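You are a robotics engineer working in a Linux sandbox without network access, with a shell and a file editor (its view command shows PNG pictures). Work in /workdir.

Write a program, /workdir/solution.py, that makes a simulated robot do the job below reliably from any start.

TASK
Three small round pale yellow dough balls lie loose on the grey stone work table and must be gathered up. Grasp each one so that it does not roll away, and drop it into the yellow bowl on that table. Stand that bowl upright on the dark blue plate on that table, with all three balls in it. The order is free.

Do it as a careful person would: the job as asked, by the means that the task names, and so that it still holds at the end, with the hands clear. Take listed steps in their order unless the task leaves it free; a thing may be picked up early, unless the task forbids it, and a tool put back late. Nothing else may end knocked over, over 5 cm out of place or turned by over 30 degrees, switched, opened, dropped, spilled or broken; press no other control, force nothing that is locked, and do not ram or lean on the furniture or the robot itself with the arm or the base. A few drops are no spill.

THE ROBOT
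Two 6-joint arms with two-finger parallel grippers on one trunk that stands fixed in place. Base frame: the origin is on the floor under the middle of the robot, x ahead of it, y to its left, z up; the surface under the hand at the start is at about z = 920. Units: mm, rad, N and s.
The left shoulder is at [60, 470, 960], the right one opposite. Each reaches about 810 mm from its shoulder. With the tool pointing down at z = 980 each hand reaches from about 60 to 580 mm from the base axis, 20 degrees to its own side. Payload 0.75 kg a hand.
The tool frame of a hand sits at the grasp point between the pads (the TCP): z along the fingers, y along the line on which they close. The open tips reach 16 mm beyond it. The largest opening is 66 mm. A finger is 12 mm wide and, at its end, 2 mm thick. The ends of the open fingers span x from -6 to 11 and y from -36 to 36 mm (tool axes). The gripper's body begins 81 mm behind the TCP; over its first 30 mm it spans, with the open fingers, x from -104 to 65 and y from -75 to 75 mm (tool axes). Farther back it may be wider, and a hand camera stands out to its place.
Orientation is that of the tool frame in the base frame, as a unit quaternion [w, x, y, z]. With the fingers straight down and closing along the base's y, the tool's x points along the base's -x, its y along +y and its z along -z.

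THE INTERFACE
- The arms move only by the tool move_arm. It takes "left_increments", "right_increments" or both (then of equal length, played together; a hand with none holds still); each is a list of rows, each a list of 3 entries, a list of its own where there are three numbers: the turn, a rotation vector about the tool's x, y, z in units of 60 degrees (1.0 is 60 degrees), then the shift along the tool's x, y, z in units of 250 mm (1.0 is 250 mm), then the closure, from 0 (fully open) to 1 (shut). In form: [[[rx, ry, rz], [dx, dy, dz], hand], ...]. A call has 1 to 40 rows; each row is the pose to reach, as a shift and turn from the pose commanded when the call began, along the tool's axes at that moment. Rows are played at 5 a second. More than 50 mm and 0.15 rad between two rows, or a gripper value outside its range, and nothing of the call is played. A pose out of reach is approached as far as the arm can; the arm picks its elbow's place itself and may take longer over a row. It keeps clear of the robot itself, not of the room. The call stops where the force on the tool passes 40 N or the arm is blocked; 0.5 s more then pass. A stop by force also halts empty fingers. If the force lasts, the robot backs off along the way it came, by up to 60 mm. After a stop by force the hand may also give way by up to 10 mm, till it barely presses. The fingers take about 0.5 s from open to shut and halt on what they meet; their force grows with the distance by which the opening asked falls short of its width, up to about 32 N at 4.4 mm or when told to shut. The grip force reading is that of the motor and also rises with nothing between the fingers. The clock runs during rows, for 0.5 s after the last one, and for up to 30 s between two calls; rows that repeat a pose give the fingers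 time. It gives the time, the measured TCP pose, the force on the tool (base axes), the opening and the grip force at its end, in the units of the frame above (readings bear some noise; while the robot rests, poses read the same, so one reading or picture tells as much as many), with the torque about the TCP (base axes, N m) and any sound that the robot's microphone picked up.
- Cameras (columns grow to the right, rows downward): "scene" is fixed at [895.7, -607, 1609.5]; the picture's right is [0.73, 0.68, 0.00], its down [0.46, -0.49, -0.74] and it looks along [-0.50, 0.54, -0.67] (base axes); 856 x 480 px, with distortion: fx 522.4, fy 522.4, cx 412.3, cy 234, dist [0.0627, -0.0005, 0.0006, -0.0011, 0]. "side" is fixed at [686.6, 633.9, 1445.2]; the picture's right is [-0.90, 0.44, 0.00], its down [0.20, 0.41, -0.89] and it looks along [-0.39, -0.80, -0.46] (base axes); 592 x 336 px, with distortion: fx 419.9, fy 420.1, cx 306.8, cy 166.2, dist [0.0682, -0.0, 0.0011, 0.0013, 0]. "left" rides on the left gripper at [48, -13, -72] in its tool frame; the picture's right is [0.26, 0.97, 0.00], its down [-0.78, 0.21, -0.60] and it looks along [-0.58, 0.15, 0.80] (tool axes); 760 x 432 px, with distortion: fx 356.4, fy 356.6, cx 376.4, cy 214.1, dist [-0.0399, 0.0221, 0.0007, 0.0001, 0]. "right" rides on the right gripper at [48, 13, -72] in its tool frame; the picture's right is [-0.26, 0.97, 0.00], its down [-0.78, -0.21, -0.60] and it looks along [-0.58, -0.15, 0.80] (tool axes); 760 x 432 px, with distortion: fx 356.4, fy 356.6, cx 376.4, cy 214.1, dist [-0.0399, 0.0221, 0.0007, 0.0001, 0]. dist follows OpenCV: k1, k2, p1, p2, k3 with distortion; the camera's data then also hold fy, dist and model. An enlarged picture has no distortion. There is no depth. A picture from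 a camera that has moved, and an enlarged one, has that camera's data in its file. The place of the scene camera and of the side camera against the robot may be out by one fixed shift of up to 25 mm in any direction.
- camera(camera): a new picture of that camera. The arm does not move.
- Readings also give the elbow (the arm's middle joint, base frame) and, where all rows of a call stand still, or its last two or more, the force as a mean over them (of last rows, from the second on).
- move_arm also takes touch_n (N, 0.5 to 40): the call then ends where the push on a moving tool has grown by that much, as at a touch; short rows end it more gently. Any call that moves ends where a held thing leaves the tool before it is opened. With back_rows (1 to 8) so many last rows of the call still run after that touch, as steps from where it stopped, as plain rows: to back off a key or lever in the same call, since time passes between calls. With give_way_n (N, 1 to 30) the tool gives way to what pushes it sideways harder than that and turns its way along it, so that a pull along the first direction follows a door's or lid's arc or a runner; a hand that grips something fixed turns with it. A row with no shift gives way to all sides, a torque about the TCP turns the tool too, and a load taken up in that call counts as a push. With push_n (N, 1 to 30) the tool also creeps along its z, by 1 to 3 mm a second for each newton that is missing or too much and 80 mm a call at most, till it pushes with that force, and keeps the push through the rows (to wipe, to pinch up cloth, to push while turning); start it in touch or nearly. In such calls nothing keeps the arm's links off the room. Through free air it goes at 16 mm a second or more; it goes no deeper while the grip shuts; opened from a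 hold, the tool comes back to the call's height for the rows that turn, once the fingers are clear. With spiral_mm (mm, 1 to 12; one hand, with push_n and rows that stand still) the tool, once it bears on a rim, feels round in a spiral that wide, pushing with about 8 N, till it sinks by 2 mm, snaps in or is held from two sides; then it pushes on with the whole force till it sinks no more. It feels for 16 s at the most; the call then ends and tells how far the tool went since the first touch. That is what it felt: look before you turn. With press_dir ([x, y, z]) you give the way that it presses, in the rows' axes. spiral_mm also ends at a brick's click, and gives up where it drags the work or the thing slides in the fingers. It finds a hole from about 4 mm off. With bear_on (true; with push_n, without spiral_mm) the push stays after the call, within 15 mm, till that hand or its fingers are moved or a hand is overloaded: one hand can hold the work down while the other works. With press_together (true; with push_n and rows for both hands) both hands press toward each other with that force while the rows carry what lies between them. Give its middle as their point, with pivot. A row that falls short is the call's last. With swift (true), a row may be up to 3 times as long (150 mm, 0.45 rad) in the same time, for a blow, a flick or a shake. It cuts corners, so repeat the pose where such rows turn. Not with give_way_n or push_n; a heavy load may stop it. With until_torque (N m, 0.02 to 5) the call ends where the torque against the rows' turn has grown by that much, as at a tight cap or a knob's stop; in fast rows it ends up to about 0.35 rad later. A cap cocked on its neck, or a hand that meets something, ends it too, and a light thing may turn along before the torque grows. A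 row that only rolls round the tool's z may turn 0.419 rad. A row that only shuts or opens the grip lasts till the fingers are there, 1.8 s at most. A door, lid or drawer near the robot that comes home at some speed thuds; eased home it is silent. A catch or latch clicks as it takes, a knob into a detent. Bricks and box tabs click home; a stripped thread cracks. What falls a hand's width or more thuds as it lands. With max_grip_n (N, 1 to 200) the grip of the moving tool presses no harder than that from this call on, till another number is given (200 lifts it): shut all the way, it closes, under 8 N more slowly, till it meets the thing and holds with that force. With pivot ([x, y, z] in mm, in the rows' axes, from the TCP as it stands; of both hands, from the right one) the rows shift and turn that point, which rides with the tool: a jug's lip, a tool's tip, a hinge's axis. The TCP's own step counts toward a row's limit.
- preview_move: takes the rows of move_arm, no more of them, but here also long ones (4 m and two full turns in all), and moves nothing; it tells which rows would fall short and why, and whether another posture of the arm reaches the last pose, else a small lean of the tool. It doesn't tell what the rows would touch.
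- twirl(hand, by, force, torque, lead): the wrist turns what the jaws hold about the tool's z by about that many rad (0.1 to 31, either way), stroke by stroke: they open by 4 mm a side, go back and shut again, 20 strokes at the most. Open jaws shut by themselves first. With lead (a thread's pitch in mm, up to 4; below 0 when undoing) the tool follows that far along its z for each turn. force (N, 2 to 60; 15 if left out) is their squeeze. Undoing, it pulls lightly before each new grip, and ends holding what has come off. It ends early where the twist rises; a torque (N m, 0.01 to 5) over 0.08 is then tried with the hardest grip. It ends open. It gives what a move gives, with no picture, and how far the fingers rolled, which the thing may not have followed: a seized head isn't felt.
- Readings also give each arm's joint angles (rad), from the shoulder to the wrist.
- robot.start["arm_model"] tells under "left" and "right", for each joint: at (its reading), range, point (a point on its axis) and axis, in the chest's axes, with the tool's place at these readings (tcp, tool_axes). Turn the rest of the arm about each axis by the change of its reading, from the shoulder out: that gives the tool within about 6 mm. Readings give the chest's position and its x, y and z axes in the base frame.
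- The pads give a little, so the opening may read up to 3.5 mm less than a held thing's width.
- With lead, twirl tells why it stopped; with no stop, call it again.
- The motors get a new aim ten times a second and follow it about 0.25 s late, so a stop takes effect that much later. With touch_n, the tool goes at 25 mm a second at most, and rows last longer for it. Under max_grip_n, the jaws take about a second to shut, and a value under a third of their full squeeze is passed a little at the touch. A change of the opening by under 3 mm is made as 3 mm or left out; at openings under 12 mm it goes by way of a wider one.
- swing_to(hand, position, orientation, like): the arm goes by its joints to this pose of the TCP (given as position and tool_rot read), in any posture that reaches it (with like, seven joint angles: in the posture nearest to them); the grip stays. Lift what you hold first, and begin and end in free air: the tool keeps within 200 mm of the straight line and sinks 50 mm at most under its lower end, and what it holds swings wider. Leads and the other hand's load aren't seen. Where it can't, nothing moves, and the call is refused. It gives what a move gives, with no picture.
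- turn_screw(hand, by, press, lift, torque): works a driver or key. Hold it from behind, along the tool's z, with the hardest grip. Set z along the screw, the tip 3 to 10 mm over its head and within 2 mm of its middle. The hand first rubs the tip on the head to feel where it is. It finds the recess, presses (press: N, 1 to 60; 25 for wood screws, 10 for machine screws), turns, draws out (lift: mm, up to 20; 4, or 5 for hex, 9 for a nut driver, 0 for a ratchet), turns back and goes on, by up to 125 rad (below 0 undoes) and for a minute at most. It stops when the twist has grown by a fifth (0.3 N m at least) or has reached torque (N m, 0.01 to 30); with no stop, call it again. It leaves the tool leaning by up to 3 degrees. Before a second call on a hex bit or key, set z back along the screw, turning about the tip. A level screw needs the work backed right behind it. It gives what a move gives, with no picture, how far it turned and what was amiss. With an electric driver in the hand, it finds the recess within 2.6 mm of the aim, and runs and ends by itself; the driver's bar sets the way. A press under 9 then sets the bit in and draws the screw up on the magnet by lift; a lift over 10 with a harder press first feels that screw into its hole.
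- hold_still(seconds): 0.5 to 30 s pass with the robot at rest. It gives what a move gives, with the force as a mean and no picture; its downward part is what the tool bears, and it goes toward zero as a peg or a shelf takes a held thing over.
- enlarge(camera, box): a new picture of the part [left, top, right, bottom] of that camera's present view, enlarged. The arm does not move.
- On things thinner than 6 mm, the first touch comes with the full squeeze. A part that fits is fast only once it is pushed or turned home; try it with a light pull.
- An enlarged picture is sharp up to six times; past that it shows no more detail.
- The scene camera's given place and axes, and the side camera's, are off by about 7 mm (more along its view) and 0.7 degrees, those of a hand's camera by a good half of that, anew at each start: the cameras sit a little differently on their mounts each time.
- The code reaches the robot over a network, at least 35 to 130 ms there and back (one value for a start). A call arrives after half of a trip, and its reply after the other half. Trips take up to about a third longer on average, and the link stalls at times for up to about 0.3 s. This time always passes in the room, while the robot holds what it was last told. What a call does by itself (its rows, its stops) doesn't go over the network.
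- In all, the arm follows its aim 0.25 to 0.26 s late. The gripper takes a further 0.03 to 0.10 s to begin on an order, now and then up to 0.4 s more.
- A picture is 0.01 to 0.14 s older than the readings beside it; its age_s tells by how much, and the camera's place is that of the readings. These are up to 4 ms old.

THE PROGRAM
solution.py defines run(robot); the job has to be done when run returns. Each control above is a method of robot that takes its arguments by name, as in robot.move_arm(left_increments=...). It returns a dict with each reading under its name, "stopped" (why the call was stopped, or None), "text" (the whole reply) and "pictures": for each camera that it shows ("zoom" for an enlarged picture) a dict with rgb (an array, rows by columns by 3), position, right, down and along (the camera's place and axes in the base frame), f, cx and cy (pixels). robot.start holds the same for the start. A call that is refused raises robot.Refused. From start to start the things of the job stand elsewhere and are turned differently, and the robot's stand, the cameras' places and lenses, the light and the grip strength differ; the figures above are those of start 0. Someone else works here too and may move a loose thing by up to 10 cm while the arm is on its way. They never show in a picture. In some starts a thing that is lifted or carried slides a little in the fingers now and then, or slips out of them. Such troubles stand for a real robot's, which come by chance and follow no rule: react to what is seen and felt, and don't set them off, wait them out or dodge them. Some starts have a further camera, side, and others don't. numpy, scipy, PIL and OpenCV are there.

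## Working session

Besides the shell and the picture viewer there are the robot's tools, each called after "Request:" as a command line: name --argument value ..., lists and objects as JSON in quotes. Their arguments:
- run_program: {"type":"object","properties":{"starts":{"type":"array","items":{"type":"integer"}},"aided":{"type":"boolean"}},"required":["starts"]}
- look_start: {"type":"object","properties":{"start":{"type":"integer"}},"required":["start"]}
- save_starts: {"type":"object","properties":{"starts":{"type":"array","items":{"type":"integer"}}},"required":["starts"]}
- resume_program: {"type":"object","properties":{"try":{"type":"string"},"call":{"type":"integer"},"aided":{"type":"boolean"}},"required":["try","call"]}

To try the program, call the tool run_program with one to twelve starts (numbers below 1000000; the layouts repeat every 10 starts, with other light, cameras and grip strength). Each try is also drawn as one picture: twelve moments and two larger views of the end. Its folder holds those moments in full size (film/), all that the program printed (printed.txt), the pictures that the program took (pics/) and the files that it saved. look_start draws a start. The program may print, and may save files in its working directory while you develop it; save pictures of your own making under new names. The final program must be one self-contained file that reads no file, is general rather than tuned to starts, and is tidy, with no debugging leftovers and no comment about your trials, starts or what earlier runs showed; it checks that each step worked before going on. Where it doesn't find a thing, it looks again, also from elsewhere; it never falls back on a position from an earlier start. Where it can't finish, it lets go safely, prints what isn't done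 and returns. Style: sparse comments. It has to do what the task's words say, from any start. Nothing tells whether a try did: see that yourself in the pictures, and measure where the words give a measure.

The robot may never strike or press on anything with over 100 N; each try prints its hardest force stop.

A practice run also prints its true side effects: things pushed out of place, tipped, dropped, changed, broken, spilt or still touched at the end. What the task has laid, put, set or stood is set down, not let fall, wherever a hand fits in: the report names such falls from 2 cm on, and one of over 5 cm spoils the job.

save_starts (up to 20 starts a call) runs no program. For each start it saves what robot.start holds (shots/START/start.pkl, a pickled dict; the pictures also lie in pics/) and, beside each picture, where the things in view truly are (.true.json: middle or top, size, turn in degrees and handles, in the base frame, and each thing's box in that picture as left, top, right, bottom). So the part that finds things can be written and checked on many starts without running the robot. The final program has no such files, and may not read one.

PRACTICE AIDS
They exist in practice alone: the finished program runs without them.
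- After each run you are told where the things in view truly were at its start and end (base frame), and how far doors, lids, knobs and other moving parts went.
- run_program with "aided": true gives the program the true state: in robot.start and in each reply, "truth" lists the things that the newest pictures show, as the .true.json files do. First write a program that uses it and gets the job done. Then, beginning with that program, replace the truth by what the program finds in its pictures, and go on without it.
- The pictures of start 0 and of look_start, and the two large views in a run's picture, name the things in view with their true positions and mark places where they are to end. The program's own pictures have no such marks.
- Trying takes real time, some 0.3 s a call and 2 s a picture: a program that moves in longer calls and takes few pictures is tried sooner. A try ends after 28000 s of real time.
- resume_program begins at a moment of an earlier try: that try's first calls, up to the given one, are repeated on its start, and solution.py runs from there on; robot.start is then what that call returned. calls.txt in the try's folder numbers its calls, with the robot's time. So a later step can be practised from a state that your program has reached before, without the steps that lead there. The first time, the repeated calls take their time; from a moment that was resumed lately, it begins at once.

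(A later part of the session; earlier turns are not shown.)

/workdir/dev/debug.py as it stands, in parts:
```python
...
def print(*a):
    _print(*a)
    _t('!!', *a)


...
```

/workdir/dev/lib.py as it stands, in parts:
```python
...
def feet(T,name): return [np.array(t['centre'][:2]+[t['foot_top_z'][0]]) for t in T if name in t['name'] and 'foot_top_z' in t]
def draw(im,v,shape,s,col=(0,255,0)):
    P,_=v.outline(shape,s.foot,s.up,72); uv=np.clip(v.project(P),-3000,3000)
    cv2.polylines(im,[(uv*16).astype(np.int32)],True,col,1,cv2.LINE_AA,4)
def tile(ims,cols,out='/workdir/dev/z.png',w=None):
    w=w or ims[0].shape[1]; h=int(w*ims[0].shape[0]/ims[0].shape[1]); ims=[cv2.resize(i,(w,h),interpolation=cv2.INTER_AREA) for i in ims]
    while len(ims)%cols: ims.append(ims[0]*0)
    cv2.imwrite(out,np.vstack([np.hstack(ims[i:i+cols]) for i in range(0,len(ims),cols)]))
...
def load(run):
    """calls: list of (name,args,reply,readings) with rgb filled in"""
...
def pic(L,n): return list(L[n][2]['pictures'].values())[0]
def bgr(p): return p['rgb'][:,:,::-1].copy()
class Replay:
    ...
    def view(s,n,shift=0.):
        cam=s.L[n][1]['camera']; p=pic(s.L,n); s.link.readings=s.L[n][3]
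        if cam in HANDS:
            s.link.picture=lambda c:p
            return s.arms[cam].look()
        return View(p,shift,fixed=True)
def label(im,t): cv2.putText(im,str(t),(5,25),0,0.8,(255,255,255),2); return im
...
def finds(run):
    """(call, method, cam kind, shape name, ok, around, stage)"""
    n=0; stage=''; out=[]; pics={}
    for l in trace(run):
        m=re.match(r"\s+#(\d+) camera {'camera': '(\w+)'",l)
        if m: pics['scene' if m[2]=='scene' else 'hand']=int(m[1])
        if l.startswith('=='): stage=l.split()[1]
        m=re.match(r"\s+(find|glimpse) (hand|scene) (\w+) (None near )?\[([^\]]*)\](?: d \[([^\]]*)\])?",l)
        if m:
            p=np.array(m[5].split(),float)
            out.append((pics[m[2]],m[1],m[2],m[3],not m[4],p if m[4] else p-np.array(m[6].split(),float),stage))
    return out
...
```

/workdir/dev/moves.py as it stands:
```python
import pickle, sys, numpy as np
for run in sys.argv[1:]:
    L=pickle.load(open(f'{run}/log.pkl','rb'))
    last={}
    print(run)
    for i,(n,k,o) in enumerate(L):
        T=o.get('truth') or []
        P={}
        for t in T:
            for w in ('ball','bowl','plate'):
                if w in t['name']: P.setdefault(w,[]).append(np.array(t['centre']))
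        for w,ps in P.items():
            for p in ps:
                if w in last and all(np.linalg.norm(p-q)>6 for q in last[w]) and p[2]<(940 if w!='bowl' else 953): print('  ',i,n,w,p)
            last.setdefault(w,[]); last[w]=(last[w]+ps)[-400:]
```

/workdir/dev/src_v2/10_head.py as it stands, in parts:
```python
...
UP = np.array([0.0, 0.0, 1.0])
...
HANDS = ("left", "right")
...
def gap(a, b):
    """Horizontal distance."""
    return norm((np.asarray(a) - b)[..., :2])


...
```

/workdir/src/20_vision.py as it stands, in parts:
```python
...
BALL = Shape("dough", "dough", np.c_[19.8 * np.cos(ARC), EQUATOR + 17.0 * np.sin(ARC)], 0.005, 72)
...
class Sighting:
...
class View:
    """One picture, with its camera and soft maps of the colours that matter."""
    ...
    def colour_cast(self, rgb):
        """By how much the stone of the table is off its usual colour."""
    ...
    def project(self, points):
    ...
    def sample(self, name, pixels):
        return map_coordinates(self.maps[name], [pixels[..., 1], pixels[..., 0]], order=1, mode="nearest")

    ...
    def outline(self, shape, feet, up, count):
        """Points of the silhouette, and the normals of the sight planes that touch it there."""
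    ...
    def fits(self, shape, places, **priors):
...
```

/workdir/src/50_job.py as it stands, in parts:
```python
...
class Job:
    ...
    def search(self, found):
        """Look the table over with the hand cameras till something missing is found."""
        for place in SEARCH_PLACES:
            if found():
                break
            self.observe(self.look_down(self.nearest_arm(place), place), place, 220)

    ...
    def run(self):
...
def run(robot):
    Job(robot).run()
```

Request:
run_program --starts '[100,101,102,103,104,105,106,107,108,109]' --aided true

```text
start 100: the program ran to its end; ended at 229 s after 149 calls; force stops 0; side effects: none; picture: runs/012_start100/film.png
truly, at the start (base frame, mm): masa ball middle [514.0, 135.0, 935.0], turned -22.0 degrees; egg bowl middle [336.0, -103.0, 950.0], turned -135.0 degrees; masa ball middle [400.0, 53.0, 935.0], turned -40.0 degrees; masa ball middle [552.0, 30.0, 935.0], turned 136.0 degrees; side plate middle [545.0, -284.0, 932.0], turned 161.0 degrees
truly, at the end (base frame, mm): masa ball middle [527.0, -307.0, 952.0], turned -22.0 degrees; egg bowl middle [545.0, -281.0, 959.0], turned -164.0 degrees; masa ball middle [526.0, -255.0, 953.0], turned 163.0 degrees; masa ball middle [558.0, -283.0, 949.0], turned 114.0 degrees; side plate middle [545.0, -284.0, 932.0], turned 161.0 degrees; pasta roller crank middle [630.0, 344.0, 972.0], turned to 0.0 degrees (shut 0.0, open 360.0)
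truly, parts that move: pasta roller crank turns from 0 (shut) to 360 (open) degrees: 0 at the start, 0 to 0 on the way, 0 at the end; kitchen scale tare button slides from 0 (shut) to 2 (open) mm: -0 at the start, -0 to -0 on the way, -0 at the end; front pasta roll turns from 0 (shut) to 360 (open) degrees: 0 at the start, 0 to 0 on the way, 0 at the end; pasta thickness dial turns from 0 (shut) to 180 (open) degrees: -0 at the start, -0 to -0 on the way, -0 at the end; back pasta roll turns from 0 (shut) to 360 (open) degrees: 0 at the start, 0 to 0 on the way, 0 at the end
FAULT ball_mid
Looking again: injected drop.

start 101: the program ran to its end; ended at 196 s after 146 calls; force stops 0; side effects: none; picture: runs/012_start101/film.png
truly, at the start (base frame, mm): masa ball middle [559.0, 72.0, 935.0], turned 27.0 degrees; egg bowl middle [371.0, -138.0, 950.0], turned -135.0 degrees; masa ball middle [409.0, -18.0, 935.0], turned -125.0 degrees; masa ball middle [554.0, -28.0, 935.0], turned 90.0 degrees; side plate middle [528.0, -277.0, 932.0], turned 153.0 degrees; pasta roller crank middle [665.0, 309.0, 972.0], turned to 0.0 degrees (shut 0.0, open 360.0)
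truly, at the end (base frame, mm): masa ball middle [524.0, -260.0, 952.0], turned -21.0 degrees; egg bowl middle [518.0, -280.0, 959.0], turned -174.0 degrees; masa ball middle [498.0, -299.0, 949.0], turned -132.0 degrees; masa ball middle [542.0, -298.0, 949.0], turned 46.0 degrees; side plate middle [528.0, -277.0, 932.0], turned 153.0 degrees
truly, parts that move: pasta roller crank turns from 0 (shut) to 360 (open) degrees: 0 at the start, 0 to 0 on the way, 0 at the end; kitchen scale tare button slides from 0 (shut) to 2 (open) mm: -0 at the start, -0 to -0 on the way, -0 at the end; front pasta roll turns from 0 (shut) to 360 (open) degrees: 0 at the start, 0 to 0 on the way, 0 at the end; back pasta roll turns from 0 (shut) to 360 (open) degrees: 0 at the start, 0 to 0 on the way, 0 at the end; pasta thickness dial turns from 0 (shut) to 180 (open) degrees: -0 at the start, -0 to -0 on the way, -0 at the end
FAULT bowl_near
Looking again: injected drop.

start 102: the program ran to its end; ended at 672 s after 452 calls; force stops 7, the hardest at 40 N; side effects: none; picture: runs/012_start102/film.png
truly, at the start (base frame, mm): masa ball middle [622.0, 228.0, 935.0], turned -29.0 degrees; egg bowl middle [359.0, 15.0, 950.0], turned 38.0 degrees; masa ball middle [474.0, 144.0, 935.0], turned -12.0 degrees; masa ball middle [583.0, 180.0, 935.0], turned 53.0 degrees; side plate middle [583.0, -143.0, 932.0], turned -33.0 degrees
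truly, at the end (base frame, mm): masa ball middle [593.0, -142.0, 952.0], turned -132.0 degrees; egg bowl middle [589.0, -154.0, 959.0], turned -6.0 degrees; masa ball middle [590.0, -182.0, 949.0], turned -78.0 degrees; masa ball middle [557.0, -159.0, 950.0], turned 49.0 degrees; side plate middle [583.0, -143.0, 932.0], turned -33.0 degrees; pasta roller crank middle [665.0, 450.0, 972.0], turned to 0.0 degrees (shut 0.0, open 360.0)
truly, parts that move: pasta roller crank turns from 0 (shut) to 360 (open) degrees: 0 at the start, 0 to 0 on the way, 0 at the end; front pasta roll turns from 0 (shut) to 360 (open) degrees: 0 at the start, 0 to 0 on the way, 0 at the end; back pasta roll turns from 0 (shut) to 360 (open) degrees: 0 at the start, 0 to 0 on the way, 0 at the end; pasta thickness dial turns from 0 (shut) to 180 (open) degrees: -0 at the start, -0 to -0 on the way, -0 at the end; kitchen scale tare button slides from 0 (shut) to 2 (open) mm: -0 at the start, -0 to -0 on the way, -0 at the end
FAULT ball_mid
Looking again: injected drop.
Looking again: a ball was lost from sight.
Looking again: a ball was lost from sight.
Looking again: a ball was lost from sight.
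Looking again: a ball was lost from sight.
Looking again: a ball was lost from sight.
Looking again: a ball was lost from sight.
Looking again: a ball was lost from sight.
Looking again: a ball was lost from sight.
Looking again: a ball was lost from sight.
Looking again: a ball is not where it was seen.
Looking again: a ball was lost from sight.
Looking again: a ball was lost from sight.
Looking again: a ball was lost from sight.
Looking again: a ball was lost from sight.
Looking again: a ball was lost from sight.
Looking again: a ball was lost from sight.
Looking again: a ball was lost from sight.
Looking again: a ball was lost from sight.

start 103: the program ran to its end; ended at 257 s after 170 calls; force stops 0; side effects: none; picture: runs/012_start103/film.png
truly, at the start (base frame, mm): masa ball middle [534.0, 26.0, 935.0], turned 112.0 degrees; egg bowl middle [333.0, -73.0, 950.0], turned 36.0 degrees; masa ball middle [453.0, 98.0, 935.0], turned 78.0 degrees; masa ball middle [463.0, 4.0, 935.0], turned -135.0 degrees; side plate middle [509.0, -170.0, 932.0], turned -135.0 degrees; pasta roller crank middle [630.0, 344.0, 972.0], turned to 0.0 degrees (shut 0.0, open 360.0)
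truly, at the end (base frame, mm): masa ball middle [533.0, -149.0, 949.0], turned 89.0 degrees; egg bowl middle [523.0, -172.0, 959.0], turned 4.0 degrees; masa ball middle [527.0, -198.0, 949.0], turned 59.0 degrees; masa ball middle [494.0, -172.0, 949.0], turned -11.0 degrees; side plate middle [509.0, -170.0, 932.0], turned -135.0 degrees; pasta roller crank middle [630.0, 344.0, 972.0], turned to 0.0 degrees (shut 0.0, open 360.0)
truly, parts that move: pasta roller crank turns from 0 (shut) to 360 (open) degrees: 0 at the start, 0 to 0 on the way, 0 at the end; front pasta roll turns from 0 (shut) to 360 (open) degrees: 0 at the start, 0 to 0 on the way, 0 at the end; back pasta roll turns from 0 (shut) to 360 (open) degrees: 0 at the start, 0 to 0 on the way, 0 at the end; pasta thickness dial turns from 0 (shut) to 180 (open) degrees: -0 at the start, -0 to -0 on the way, -0 at the end; kitchen scale tare button slides from 0 (shut) to 2 (open) mm: -0 at the start, -0 to -0 on the way, -0 at the end
Looking again: a ball was lost from sight.
FAULT ball_mid
Looking again: injected drop.

start 104: the program ran to its end; ended at 208 s after 147 calls; force stops 0; side effects: none; picture: runs/012_start104/film.png
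truly, at the start (base frame, mm): masa ball middle [565.0, -5.0, 935.0], turned 126.0 degrees; egg bowl middle [416.0, -139.0, 950.0], turned 54.0 degrees; masa ball middle [477.0, -23.0, 935.0], turned 119.0 degrees; masa ball middle [623.0, -60.0, 935.0], turned 31.0 degrees; side plate middle [586.0, -308.0, 932.0], turned 165.0 degrees
truly, at the end (base frame, mm): masa ball middle [611.0, -306.0, 949.0], turned 125.0 degrees; egg bowl middle [581.0, -314.0, 959.0], turned 16.0 degrees; masa ball middle [551.0, -303.0, 949.0], turned -64.0 degrees; masa ball middle [582.0, -279.0, 951.0], turned -45.0 degrees; side plate middle [586.0, -307.0, 932.0], turned 165.0 degrees
truly, parts that move: kitchen scale tare button slides from 0 (shut) to 2 (open) mm: -0 at the start, -0 to -0 on the way, -0 at the end; front pasta roll turns from 0 (shut) to 360 (open) degrees: 0 at the start, 0 to 0 on the way, 0 at the end; pasta thickness dial turns from 0 (shut) to 180 (open) degrees: -0 at the start, -0 to -0 on the way, -0 at the end; back pasta roll turns from 0 (shut) to 360 (open) degrees: 0 at the start, 0 to 0 on the way, 0 at the end; pasta roller crank turns from 0 (shut) to 360 (open) degrees: 0 at the start, 0 to 0 on the way, 0 at the end
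FAULT bowl_rim
Looking again: injected drop.

start 105: the program ran to its end; ended at 226 s after 146 calls; force stops 0; side effects: none; picture: runs/012_start105/film.png
truly, at the start (base frame, mm): masa ball middle [595.0, 144.0, 935.0], turned -60.0 degrees; egg bowl middle [390.0, -118.0, 950.0], turned -39.0 degrees; masa ball middle [473.0, 25.0, 935.0], turned 115.0 degrees; masa ball middle [570.0, 23.0, 935.0], turned 73.0 degrees; side plate middle [586.0, -224.0, 932.0], turned -42.0 degrees
truly, at the end (base frame, mm): masa ball middle [613.0, -245.0, 949.0], turned -130.0 degrees; egg bowl middle [594.0, -232.0, 959.0], turned -67.0 degrees; masa ball middle [591.0, -208.0, 949.0], turned 76.0 degrees; masa ball middle [561.0, -241.0, 952.0], turned 14.0 degrees; side plate middle [586.0, -224.0, 932.0], turned -42.0 degrees
truly, parts that move: kitchen scale tare button slides from 0 (shut) to 2 (open) mm: -0 at the start, -0 to -0 on the way, -0 at the end; front pasta roll turns from 0 (shut) to 360 (open) degrees: 0 at the start, 0 to 0 on the way, 0 at the end; pasta roller crank turns from 0 (shut) to 360 (open) degrees: 0 at the start, 0 to 0 on the way, 0 at the end; back pasta roll turns from 0 (shut) to 360 (open) degrees: 0 at the start, 0 to 0 on the way, 0 at the end; pasta thickness dial turns from 0 (shut) to 180 (open) degrees: -0 at the start, -0 to -0 on the way, -0 at the end
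FAULT handover
Looking again: injected: bowl beyond.

start 106: the program ran to its end; ended at 240 s after 163 calls; force stops 0; side effects: none; picture: runs/012_start106/film.png
truly, at the start (base frame, mm): masa ball middle [472.0, 99.0, 935.0], turned -40.0 degrees; egg bowl middle [356.0, -60.0, 950.0], turned -35.0 degrees; masa ball middle [521.0, 152.0, 935.0], turned -60.0 degrees; masa ball middle [586.0, 115.0, 935.0], turned 105.0 degrees; side plate middle [562.0, -180.0, 932.0], turned -70.0 degrees
truly, at the end (base frame, mm): masa ball middle [540.0, -150.0, 953.0], turned -142.0 degrees; egg bowl middle [560.0, -181.0, 959.0], turned -74.0 degrees; masa ball middle [544.0, -189.0, 949.0], turned -98.0 degrees; masa ball middle [580.0, -153.0, 952.0], turned 11.0 degrees; side plate middle [562.0, -180.0, 932.0], turned -70.0 degrees
truly, parts that move: pasta roller crank turns from 0 (shut) to 360 (open) degrees: 0 at the start, 0 to 0 on the way, 0 at the end; front pasta roll turns from 0 (shut) to 360 (open) degrees: 0 at the start, 0 to 0 on the way, 0 at the end; back pasta roll turns from 0 (shut) to 360 (open) degrees: 0 at the start, 0 to 0 on the way, 0 at the end; kitchen scale tare button slides from 0 (shut) to 2 (open) mm: -0 at the start, -0 to -0 on the way, -0 at the end; pasta thickness dial turns from 0 (shut) to 180 (open) degrees: -0 at the start, -0 to -0 on the way, -0 at the end
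Looking again: a ball was lost from sight.
FAULT bowl_rim2
Looking again: injected drop.

start 107: the program ran to its end; ended at 211 s after 148 calls; force stops 0; side effects: none; picture: runs/012_start107/film.png
truly, at the start (base frame, mm): masa ball middle [518.0, 115.0, 935.0], turned -153.0 degrees; egg bowl middle [322.0, -105.0, 950.0], turned 40.0 degrees; masa ball middle [388.0, -2.0, 935.0], turned 149.0 degrees; masa ball middle [418.0, 63.0, 935.0], turned -127.0 degrees; side plate middle [540.0, -243.0, 932.0], turned 0.0 degrees
truly, at the end (base frame, mm): masa ball middle [552.0, -215.0, 950.0], turned 30.0 degrees; egg bowl middle [549.0, -247.0, 959.0], turned 2.0 degrees; masa ball middle [543.0, -280.0, 952.0], turned 76.0 degrees; masa ball middle [574.0, -254.0, 949.0], turned 178.0 degrees; side plate middle [540.0, -243.0, 932.0], turned 0.0 degrees
truly, parts that move: pasta roller crank turns from 0 (shut) to 360 (open) degrees: 0 at the start, 0 to 0 on the way, 0 at the end; kitchen scale tare button slides from 0 (shut) to 2 (open) mm: -0 at the start, -0 to -0 on the way, -0 at the end; front pasta roll turns from 0 (shut) to 360 (open) degrees: 0 at the start, 0 to 0 on the way, 0 at the end; back pasta roll turns from 0 (shut) to 360 (open) degrees: 0 at the start, 0 to 0 on the way, 0 at the end; pasta thickness dial turns from 0 (shut) to 180 (open) degrees: -0 at the start, -0 to -0 on the way, -0 at the end
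FAULT ball_mid
Looking again: injected drop.

start 108: the program ran to its end; ended at 229 s after 153 calls; force stops 0; side effects: none; picture: runs/012_start108/film.png
truly, at the start (base frame, mm): masa ball middle [383.0, 114.0, 935.0], turned 126.0 degrees; egg bowl middle [381.0, -162.0, 950.0], turned -90.0 degrees; masa ball middle [352.0, 47.0, 935.0], turned 3.0 degrees; masa ball middle [472.0, 6.0, 935.0], turned 115.0 degrees; side plate middle [709.0, -138.0, 932.0], turned -77.0 degrees; back pasta roll middle [435.0, 338.0, 1032.0], turned to 0.0 degrees (shut 0.0, open 360.0); pasta roller crank middle [302.0, 338.0, 972.0], turned to 0.0 degrees (shut 0.0, open 360.0); front pasta roll middle [435.0, 305.0, 1032.0], turned to 0.0 degrees (shut 0.0, open 360.0); pasta thickness dial middle [536.0, 335.0, 1030.0], turned to -0.0 degrees (shut 0.0, open 180.0); pasta dough middle [590.0, 395.0, 928.0], turned 0.0 degrees
truly, at the end (base frame, mm): masa ball middle [711.0, -103.0, 952.0], turned -91.0 degrees; egg bowl middle [724.0, -137.0, 959.0], turned -112.0 degrees; masa ball middle [736.0, -132.0, 949.0], turned -18.0 degrees; masa ball middle [701.0, -151.0, 949.0], turned 82.0 degrees; side plate middle [711.0, -141.0, 932.0], turned -81.0 degrees; pasta roller crank middle [302.0, 338.0, 972.0], turned to 0.0 degrees (shut 0.0, open 360.0); back pasta roll middle [435.0, 338.0, 1032.0], turned to 0.0 degrees (shut 0.0, open 360.0); front pasta roll middle [435.0, 305.0, 1032.0], turned to 0.0 degrees (shut 0.0, open 360.0); pasta thickness dial middle [536.0, 335.0, 1030.0], turned to -0.0 degrees (shut 0.0, open 180.0)
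truly, parts that move: back pasta roll turns from 0 (shut) to 360 (open) degrees: 0 at the start, 0 to 0 on the way, 0 at the end; pasta roller crank turns from 0 (shut) to 360 (open) degrees: 0 at the start, 0 to 0 on the way, 0 at the end; front pasta roll turns from 0 (shut) to 360 (open) degrees: 0 at the start, 0 to 0 on the way, 0 at the end; pasta thickness dial turns from 0 (shut) to 180 (open) degrees: -0 at the start, -0 to -0 on the way, -0 at the end; kitchen scale tare button slides from 0 (shut) to 2 (open) mm: -0 at the start, -0 to -0 on the way, -0 at the end
FAULT bowl_rim
Looking again: injected drop.
Looking again: a ball is not where it was seen.

start 109: the program ran to its end; ended at 211 s after 147 calls; force stops 0; side effects: none; picture: runs/012_start109/film.png
truly, at the start (base frame, mm): masa ball middle [612.0, 263.0, 935.0], turned -112.0 degrees; egg bowl middle [364.0, 53.0, 950.0], turned -133.0 degrees; masa ball middle [438.0, 148.0, 935.0], turned 20.0 degrees; masa ball middle [532.0, 248.0, 935.0], turned 26.0 degrees; side plate middle [544.0, -103.0, 932.0], turned 36.0 degrees
truly, at the end (base frame, mm): masa ball middle [564.0, -124.0, 949.0], turned 134.0 degrees; egg bowl middle [551.0, -106.0, 959.0], turned -164.0 degrees; masa ball middle [525.0, -124.0, 952.0], turned -51.0 degrees; masa ball middle [551.0, -85.0, 949.0], turned -10.0 degrees; side plate middle [544.0, -103.0, 932.0], turned 35.0 degrees
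truly, parts that move: pasta roller crank turns from 0 (shut) to 360 (open) degrees: 0 at the start, 0 to 0 on the way, 0 at the end; front pasta roll turns from 0 (shut) to 360 (open) degrees: 0 at the start, 0 to 0 on the way, 0 at the end; back pasta roll turns from 0 (shut) to 360 (open) degrees: 0 at the start, 0 to 0 on the way, 0 at the end; kitchen scale tare button slides from 0 (shut) to 2 (open) mm: -0 at the start, -0 to -0 on the way, -0 at the end; pasta thickness dial turns from 0 (shut) to 180 (open) degrees: -0 at the start, -0 to -0 on the way, -0 at the end
FAULT ball_lift
Looking again: injected drop.
```

```bash
cd /workdir/dev && python3 moves.py ../runs/012_start10[2368]; grep -A60 "FAULT" ../runs/012_start102/trace.txt | grep -v "scene\|TEXT" | cut -c1-180; grep -c TEXT ../runs/012_start102/trace.txt; grep -B3 "^!!" ../runs/012_start102/trace.txt | grep "camera" | tr -d '\n' | sed "s/camera {'camera'://g"
```

```text
../runs/012_start102
   52 move_arm ball [480.  39. 936.]
../runs/012_start103
   13 move_arm ball [435.  44. 936.]
   70 move_arm ball [501. -56. 939.]
../runs/012_start106
   13 move_arm ball [462.  23. 935.]
../runs/012_start108
!! FAULT ball_mid
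   #51 left go [ 438.     4.8 1032. ] miss [-5.   9.8  3.8] 0.3deg tilt 40 w 38.6 F [-12.7  27.4  -8.9]
   #52 left opening (60,) {} -> 59.6 grip 0.0
   #53 left opening (0,) {} -> 0.0 grip 25.9
!! Looking again: injected drop.
== let_go after #53 t=77
   #54 left opening (30.0,) {} -> 30.0 grip 0.0
   #56 left opening (66.0,) {} -> 65.9 grip 0.0
== survey after #56 t=81
   #57 left go [ 309.9  470.  1160. ] miss [-0.9  0.9  1.6] 0.7deg tilt 10 w 65.9 F [ -6.1  -1.7 -10.6]
      loose [620.2 224.8] q0.79 [478.3  34.7] q0.72 [402.5  60.3] q0.63 inside [ 18. -14.] shift [-13.7 -29.2 -19.2]
   #59 left go [ 297.9   91.3 1150. ] miss [-0.5  1.9  1.2] 0.2deg tilt 10 w 65.9 F [-11.5  19.9 -17. ]
      #60 camera {'camera': 'left'}
      find hand bowl [368.    7.1 931.6] d [16.9  0.5 11.6] q 0.99 sup 0.93 lean 4 err [ 9.  -7.9 11.6]
      loose [620.3 224.6] q0.81 [478.4  34.2] q0.74 [402.5  60.3] q0.63 inside [ 18. -14.] shift [-13.7 -29.2 -19.2]
      loose [620.3 224.6] q0.81 [478.4  34.2] q0.74 [402.5  60.3] q0.63 inside [ 18. -16.] shift [-13.7 -29.2 -19.2]
== pick_ball after #61 t=89 left [478.4  34.2 920. ]
   #62 left go [ 409.1  106.3 1150. ] miss [-13.7  11.9  -1. ] 0.3deg tilt 10 w 65.9 F [-17.8  18.3 -17.1]
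      #63 camera {'camera': 'left'}
      find hand ball [481.8  40.8 949.4] d [ 3.4  6.6 29.4] q 0.92 sup 0.92 lean 1 err [-0.2  0.8 29.4]
      loose [620.3 224.6] q0.81 [478.4  34.2] q0.74 [402.5  60.3] q0.63 inside [ 18. -16.] shift [-13.7 -29.2 -19.2]
   #64 left opening (60.0,) {} -> 60.1 grip 0.1
   #65 left go [ 509.9  140.5 1006.2] miss [ 1.1  0.4 -1.4] 0.9deg tilt 44 w 60.1 F [-27.    9.8  -5. ]
      #66 camera {'camera': 'left'}
      find hand ball [485.7  46.9 916.7] d [ 5.6  9.4 -3.3] q 0.61 sup 0.61 lean 1 err [ 3.7  6.9 -3.3]
   #67 left go [497.9  89.2 980.7] miss [-0.1 -0.  -1.4] 0.5deg tilt 44 w 60.1 F [-18.9  12.   -2.4]
      #68 camera {'camera': 'left'}
      find hand ball [482.8  41.3 916.2] d [-2.9 -5.6 -0.5] q 0.61 sup 0.61 lean 1 err [ 0.8  1.3 -3.8]
   #69 left go [488.3  60.3 955. ] miss [-0.6 -0.5 -3.4] 0.4deg tilt 44 w 60.1 F [ 8.6 -4.1  5. ]
      #70 camera {'camera': 'left'}
      find hand ball None near [482.8  41.3 916.2]
      glimpse hand ball [479.7  37.4 915.1] d [-3.1 -3.9 -1.2] q 0.61 sup 0.53 lean 0 err [-2.3 -2.6 -4.9]
   #71 left go [480.3  39.7 935.8] miss [-0.8  1.   0.5] 0.2deg tilt 44 w 60.1 F [-4.9  5.3  3.3]
      #72 camera {'camera': 'left'}
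      find hand ball None near [479.7  37.4 915.1]
      glimpse hand ball None near [479.7  37.4 915.1]
!! Looking again: a ball was lost from sight.
== let_go after #72 t=103
   #74 left opening (66.0,) {} -> 65.9 grip 0.0
== survey after #74 t=106
   #75 left go [ 309.9  470.  1160. ] miss [-1.7 -0.2  2.8] 1.0deg tilt 10 w 65.9 F [11.  -1.3  7.7]
      loose [620.3 224.7] q0.79 [478.2  34.7] q0.72 [402.5  60.3] q0.63 inside [ 18. -16.] shift [-13.7 -29.2 -19.2]
   #77 left go [ 297.9   91.3 1150. ] miss [-1.4  0.2  1.1] 0.5deg tilt 10 w 65.9 F [-11.2  19.2 -16.5]
      #78 camera {'camera': 'left'}
      find hand bowl [367.9   7.2 931.4] d [16.8  0.5 11.4] q 0.99 sup 0.96 lean 4 err [ 8.9 -7.8 11.4]
      loose [620.3 224.7] q0.79 [478.3  34.2] q0.72 [402.5  60.3] q0.63 inside [ 18. -16.] shift [-13.7 -29.2 -19.2]
      loose [620.3 224.7] q0.79 [478.3  34.2] q0.72 [402.5  60.3] q0.63 inside [ 18. -14.] shift [-13.7 -29.2 -19.2]
== pick_ball after #79 t=116 left [620.3 224.7 920. ]
   #80 left go [ 528.7  264.8 1150. ] miss [-23.3   9.5  -1.9] 0.4deg tilt 10 w 65.9 F [-25.9  10.3 -20.3]
7
      #72  'left'}      #118  'left'}      #136  'left'}      #152  'left'}      #164  'left'}      #180  'left'}      #192  'left'}      #208  'left'}      #232  'left'}      #243  'left'}      #255  'left'}      #271  'left'}      #292  'left'}      #307  'left'}      #326  'left'}      #344  'left'}      #362  'left'}      #379  'left'}
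```

```bash
cd /workdir/dev && cat > u5.py <<'EOF'
from lib import *
L=load('012_start102'); rp=Replay(L); ims=[]
for n in (66,72,118,164,192,379):
    v=rp.view(n); im=bgr(pic(L,n)); around=min(feet(L[n][2]['truth'],'ball'),key=lambda f:gap(f,[482,40,0])); print(around)
    draw(im,v,BALL,Sighting(around,UP),(0,0,255))
    for s in v.fits(BALL,[around]+v.search(BALL,around,30,1)):
        print(n,s.foot,'sup %.2f shown %.2f q %.2f'%(s.support,s.shown,s.quality)); draw(im,v,BALL,s)
    pts,nor=v.outline(BALL,around,UP,48); ring=v.project(np.vstack([pts+nor*8,pts+nor*15])); mid=around+UP*15
    core=v.project(np.vstack([mid+(pts-mid)*x for x in (.3,.6,.82)]))
    print({k:round(float(v.sample(k,ring).mean()),2) for k in v.maps}); print({k:round(float(v.sample(k,core).mean()),2) for k in v.maps})
    print(v.colour_cast(cv2.GaussianBlur(pic(L,n)['rgb'].astype(np.float32),(0,0),1))*100)
    ims+=[label(im,n),cv2.cvtColor((v.maps['dough']*255).astype(np.uint8),cv2.COLOR_GRAY2BGR)]
tile(ims,4,w=480)
EOF
python3 u5.py; grep -A1 TEXT ../runs/012_start102/trace.txt | cut -c1-150
```

```text
[482.  40. 920.]
66 [485.7  47.1 916.8] sup 0.61 shown 0.90 q 0.61
66 [485.7  47.  916.8] sup 0.61 shown 0.90 q 0.61
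{'light': 4.46, 'gold': 0.15, 'red': 0.15, 'dough': 0.21, 'bowl': 0.0, 'glaze': 0.19, 'plate': 0.01, 'stone': 0.76, 'hidden': 0.06}
{'light': 4.96, 'gold': 0.32, 'red': 0.18, 'dough': 0.89, 'bowl': 0.06, 'glaze': 0.83, 'plate': 0.0, 'stone': 0.14, 'hidden': 0.0}
[-1.8  0.  -3.1]
[482.  40. 920.]
72 [482.3  44.7 916.7] sup 0.24 shown 0.89 q 0.02
72 [483.   42.9 916.6] sup 0.26 shown 0.81 q 0.02
{'light': 4.43, 'gold': 0.19, 'red': 0.1, 'dough': 0.28, 'bowl': 0.05, 'glaze': 0.28, 'plate': 0.01, 'stone': 0.51, 'hidden': 0.22}
{'light': 4.46, 'gold': 0.48, 'red': 0.24, 'dough': 0.55, 'bowl': 0.55, 'glaze': 0.82, 'plate': 0.0, 'stone': 0.08, 'hidden': 0.0}
[-4.8  0.   6.1]
[482.  40. 920.]
118 [481.5  48.3 914.9] sup 0.31 shown 0.97 q 0.01
118 [483.5  50.6 915. ] sup 0.33 shown 0.90 q 0.04
{'light': 4.41, 'gold': 0.23, 'red': 0.11, 'dough': 0.31, 'bowl': 0.08, 'glaze': 0.35, 'plate': 0.01, 'stone': 0.44, 'hidden': 0.26}
{'light': 4.47, 'gold': 0.46, 'red': 0.23, 'dough': 0.55, 'bowl': 0.49, 'glaze': 0.79, 'plate': 0.0, 'stone': 0.1, 'hidden': 0.01}
[-4.8  0.   6.4]
[482.  40. 920.]
164 [484.1  37.  922.7] sup 0.79 shown 0.81 q 1.00
164 [484.1  37.  922.6] sup 0.79 shown 0.81 q 1.00
{'light': 4.54, 'gold': 0.15, 'red': 0.13, 'dough': 0.18, 'bowl': 0.01, 'glaze': 0.21, 'plate': 0.0, 'stone': 0.88, 'hidden': 0.01}
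{'light': 5.05, 'gold': 0.31, 'red': 0.15, 'dough': 0.94, 'bowl': 0.01, 'glaze': 0.86, 'plate': 0.0, 'stone': 0.05, 'hidden': 0.02}
[ 1.6  0.  -7.7]
[482.  40. 920.]
192 [484.3  36.9 922.7] sup 0.69 shown 0.81 q 1.00
192 [484.3  37.  922.7] sup 0.71 shown 0.81 q 1.00
{'light': 4.5, 'gold': 0.16, 'red': 0.13, 'dough': 0.18, 'bowl': 0.03, 'glaze': 0.21, 'plate': 0.0, 'stone': 0.87, 'hidden': 0.04}
{'light': 5.01, 'gold': 0.32, 'red': 0.15, 'dough': 0.93, 'bowl': 0.02, 'glaze': 0.86, 'plate': 0.0, 'stone': 0.05, 'hidden': 0.02}
[ 1.7  0.  -7.2]
[482.  40. 920.]
379 [472.5  32.9 916.4] sup 0.15 shown 1.00 q 0.00
379 [468.2  46.9 920.9] sup 0.36 shown 0.97 q 0.29
{'light': 4.64, 'gold': 0.2, 'red': 0.15, 'dough': 0.37, 'bowl': 0.07, 'glaze': 0.36, 'plate': 0.03, 'stone': 0.6, 'hidden': 0.09}
{'light': 4.63, 'gold': 0.45, 'red': 0.24, 'dough': 0.68, 'bowl': 0.47, 'glaze': 0.87, 'plate': 0.0, 'stone': 0.08, 'hidden': 0.05}
[-6.   0.   8.3]
      #227 TEXT clock: 342.9 | left_position: [479.4, 30.8, 943.6] | left_tool_rot: [0.238, -0.115, 0.964, 0.033] | left_force: [-13.6, 19.6, -6.4] | 
   #229 left go [479.6  29.2 949.3] miss [ 1.6 -0.  12.1] 1.5deg tilt 28 w 60.1 F [-13.1  20.2  -2.7]
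--
      #234 TEXT clock: 348.8 | left_position: [451.4, 27.0, 1004.3] | left_tool_rot: [0.24, -0.115, 0.964, 0.028] | left_force: [-8.4, 15.0, -6.5] | l
   #235 left opening (66.0,) {} -> 65.9 grip 0.1
--
      #236 TEXT clock: 350.9 | left_position: [450.6, 28.4, 1012.3] | left_tool_rot: [0.243, -0.114, 0.963, 0.025] | left_force: [-18.6, 28.5, -10.9] 
   #237 left go [ 309.9  470.  1160. ] miss [ -2.1   1.  -10. ] 1.2deg tilt 10 w 65.9 F [12.7 -1.8  9.6]
--
      #287 TEXT clock: 430.5 | left_position: [469.1, 25.0, 975.5] | left_tool_rot: [0.241, -0.112, 0.964, 0.027] | left_force: [-17.5, 24.3, -8.0] | 
   #288 left go [468.9  25.7 973.7] miss [-0.3  0.3  0.8] 0.5deg tilt 28 w 60.1 F [  9.  -12.8  -3.4]
--
      #290 TEXT clock: 432.8 | left_position: [471.7, 28.2, 975.0] | left_tool_rot: [0.241, -0.112, 0.964, 0.025] | left_force: [-7.7, 12.8, -3.7] | l
   #291 left go [479.   29.1 950.2] miss [-2.7  0.2 -0.1] 0.3deg tilt 28 w 60.1 F [  9.9 -15.6   6. ]
--
      #402 TEXT clock: 591.0 | left_position: [480.7, 29.1, 949.8] | left_tool_rot: [0.174, 0.011, 0.985, -0.005] | left_force: [-10.4, 12.3, -4.9] | 
   #404 left opening (0,) {'force': 4.0} -> 37.8 grip 4.8
--
      #408 TEXT clock: 598.7 | left_position: [464.9, 40.0, 1027.6] | left_tool_rot: [0.186, 0.053, 0.981, -0.023] | left_force: [-3.3, 5.1, 1.3] | le
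   #409 left go [ 341.5   33.6 1032. ] miss [ 0.5 -0.1 -4.7] 0.8deg tilt 22 w 37.8 F [ 17.1 -19.7   5.9]
```

View /workdir/dev/z.png

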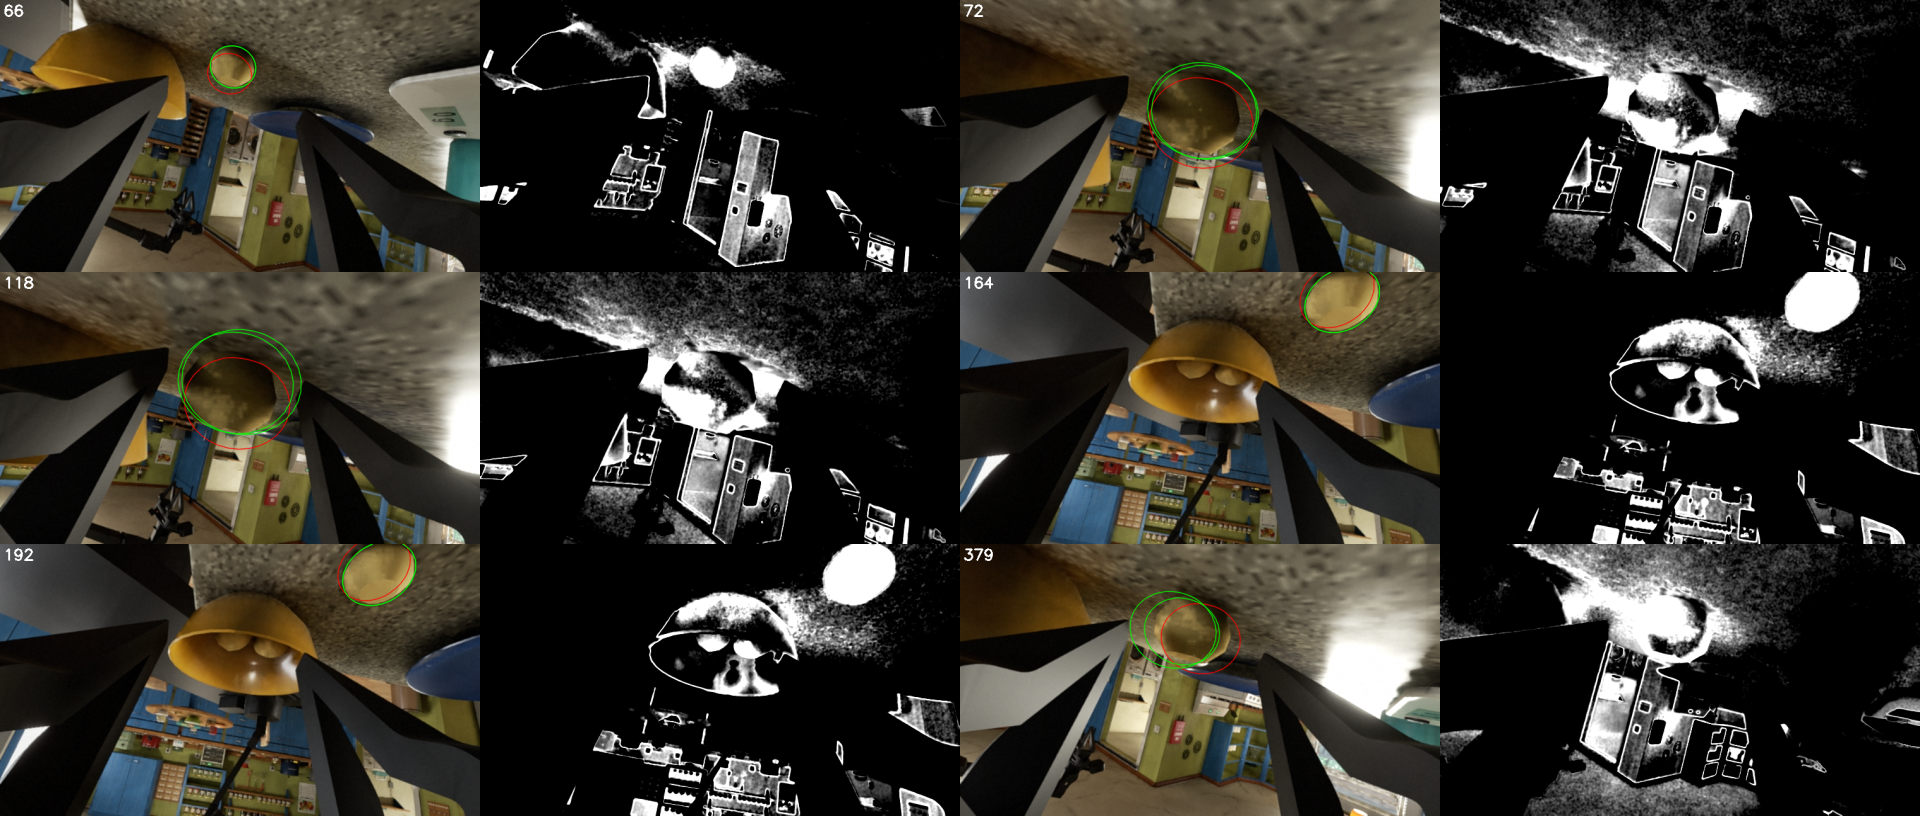

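```bash
cd /workdir/dev && grep -n -m1 -B8 "402.5" ../runs/012_start102/trace.txt | cut -c1-170;  grep -m2 -A9 "pick_ball.*402" ../runs/012_start102/trace.txt | cut -c1-170; cat > u6.py <<'EOF'
from lib import *
from multiprocessing import Pool
import collections
def one(run):
    L=load(run); rp=Replay(L); out=collections.defaultdict(list)
    for n,(name,args,o,last) in enumerate(L):
        if name=='camera' and args['camera']!='scene':
            p=pic(L,n); v=View(p); c=v.colour_cast(cv2.GaussianBlur(p['rgb'].astype(np.float32),(0,0),1))
            if np.ndim(c): out[args['camera'],last[args['camera']+'_position'][2]>1120].append([c[0]+c[2],c[0]])
    s=run[4:]
    for h in HANDS:
        p=L[0][2]['pictures'][h]; c=View(p).colour_cast(cv2.GaussianBlur(p['rgb'].astype(np.float32),(0,0),1))*np.ones(3)
        s+=f" | {h} start {100*(c[0]+c[2]):.0f} "
        for hi in (True,False):
            if out[h,hi]: s+=('hi ' if hi else 'lo ')+str(np.round(100*np.percentile(np.array(out[h,hi])[:,0],[0,50,100])).astype(int))
    return s
if __name__=='__main__':
    with Pool(2) as p: print('\n'.join(p.map(one,[r for r in sorted(os.listdir('../runs')) if re.match('01[02]_',r)])))
EOF
python3 u6.py
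```

```text
84-      #46 camera {'camera': 'left'}
85-      find hand ball [579.6 167.4 927.7] d [-0.5  0.4 -2. ] q 0.87 sup 0.72 lean 0 err [ -3.4 -12.6   7.7]
86-   #48 left opening (0,) {'force': 4.0} -> 38.6 grip 2.9
87-== drop_ball after #48 t=68 left
88-   #49 left go [ 563.4  162.  1020. ] miss [ 0.8 -0.7  1. ] 0.4deg tilt 40 w 38.6 F [-1.1  1.4 -9.4]
89-      #50 camera {'camera': 'scene'}
90-      find scene bowl [351.    6.9 920. ] d [ 0.7 -1.2  0. ] q 0.85 sup 0.82 lean 4 err [-8.  -8.1  0. ]
91-      find scene plate [ 579.3 -158.   920. ] d [-0.1 -0.3  0. ] q 0.78 sup 0.73 lean 2 err [ -3.7 -15.    0. ]
92:      loose [620.4 224.5] q0.79 [568.1 267.9] q0.68 [402.5  60.3] q0.63 inside [ 18. -14.] shift [-13.7 -29.2 -19.2]
== pick_ball after #159 t=234 left [402.7  58.3 920. ]
   #160 left go [ 338.7  135.1 1150. ] miss [ 1.1 -1.9 -1.9] 0.5deg tilt 10 w 65.9 F [ 14.2 -20.5  14.9]
      #161 camera {'camera': 'left'}
      find hand ball [371.8   9.3 910. ] d [-30.9 -48.9 -10. ] q 0.43 sup 0.64 lean 1 err [ -4.2  11.3 -15. ]
      loose [477.6  32.1] q0.75 [402.7  58.3] q0.63 inside [ 18. -18.] [-4. 14.] shift [-15.8 -20.3 -28.9]
   #162 left opening (60.0,) {} -> 60.1 grip 0.0
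   #163 left go [ 456.3   91.3 1027. ] miss [-20.6  12.9  -0.2] 0.1deg tilt 32 w 60.1 F [-29.   17.6 -11.3]
      #164 camera {'camera': 'left'}
      find hand ball None near [387.2  33.8 920. ]
      glimpse hand ball None near [387.2  33.8 920. ]
--
== pick_ball after #187 t=280 left [402.7  58.3 920. ]
   #188 left go [ 338.7  135.1 1150. ] miss [ 0.6 -0.1 -1.7] 0.5deg tilt 10 w 65.9 F [ 15.6 -19.4  14.5]
      #189 camera {'camera': 'left'}
      find hand ball [371.2  10.3 911.3] d [-31.5 -48.   -8.7] q 0.48 sup 0.72 lean 0 err [ -4.8  12.3 -13.7]
      loose [477.5  31.9] q0.75 [402.7  58.3] q0.63 inside [ 18. -18.] [-4. 16.] shift [-15.8 -20.3 -28.9]
   #190 left opening (60.0,) {} -> 60.1 grip 0.2
   #191 left go [ 456.    91.8 1027. ] miss [-19.1  13.1   0.4] 0.4deg tilt 32 w 60.1 F [-28.3  17.7 -10. ]
      #192 camera {'camera': 'left'}
      find hand ball None near [386.9  34.3 920. ]
      glimpse hand ball None near [386.9  34.3 920. ]
start12 | left start 0 hi [0 1 1]lo [0 1 3] | right start 3 hi [3 3 4]lo [1 3 4]
start16 | left start -3 hi [-3 -3 -2]lo [-4 -2  7] | right start -0 hi [-2 -2  3]lo [-3  0  0]
start20 | left start -0 hi [2 2 3]lo [2 2 4] | right start 1 hi [-1  0  2]lo [-2  0  1]
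start21 | left start 5 hi [5 5 5]lo [3 5 5] | right start 4 hi [3 3 5]lo [1 2 4]
start22 | left start 0 hi [1 1 2]lo [1 2 5] | right start -2 hi [2 2 2]lo [-4 -3  4]
start23 | left start -1 hi [0 0 1]lo [-1  2  5] | right start 1 hi [-1  0  2]lo [-3  2  5]
start24 | left start -2  | right start 0 hi [-1 -1  1]lo [-3 -2  2]
start25 | left start 1 hi [2 2 2]lo [0 2 5] | right start 2 hi [1 1 5]lo [0 1 7]
start26 | left start -3 hi [-2 -2 -2]lo [-3 -2  8] | right start -1 hi [-2 -2  4]lo [-1  3  9]
start27 | left start -1 hi [0 1 1]lo [-1  1  4] | right start -4 hi [-5 -4  2]lo [-6 -4 -3]
start28 | left start 3  | right start 2 hi [2 2 2]lo [0 3 7]
start29 | left start 0 hi [1 1 2]lo [1 2 4] | right start 0 hi [1 1 1]lo [0 1 3]
start100 | left start -2 hi [-1 -1 -1]lo [-2  0  4] | right start 3 hi [1 1 4]lo [0 2 3]
start101 | left start -3 hi [0 0 0]lo [0 0 0] | right start -2 hi [-3 -3  2]lo [-5 -3  2]
start102 | left start -6 hi [-6 -6 -5]lo [-7 -5  3] | right start -1 hi [0 0 0]lo [-4 -2 -2]
start103 | left start -2 hi [-5 -4 -4]lo [-5 -4  0] | right start -4 hi [-5 -5  1]lo [-5 -4 -3]
start104 | left start 4 hi [5 5 5]lo [4 6 7] | right start 3 hi [1 1 4]lo [-1  0  3]
start105 | left start -2 hi [0 0 0]lo [-2  0  2] | right start -3 hi [-4 -4  1]lo [-5 -4  3]
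start106 | left start -1 hi [0 1 1]lo [-1  1  9] | right start 1 hi [-1 -1  4]lo [-3 -1  3]
start107 | left start -6 hi [-5 -5 -5]lo [-5 -5 -2] | right start -1 hi [-2 -2  1]lo [-4 -2  0]
start108 | left start 6 hi [7 7 7] | right start -0 hi [-1  0  0]lo [-1  0  6]
start109 | left start 0 hi [1 1 3]lo [1 2 6] | right start 0 hi [1 1 1]lo [-1  0  5]
```

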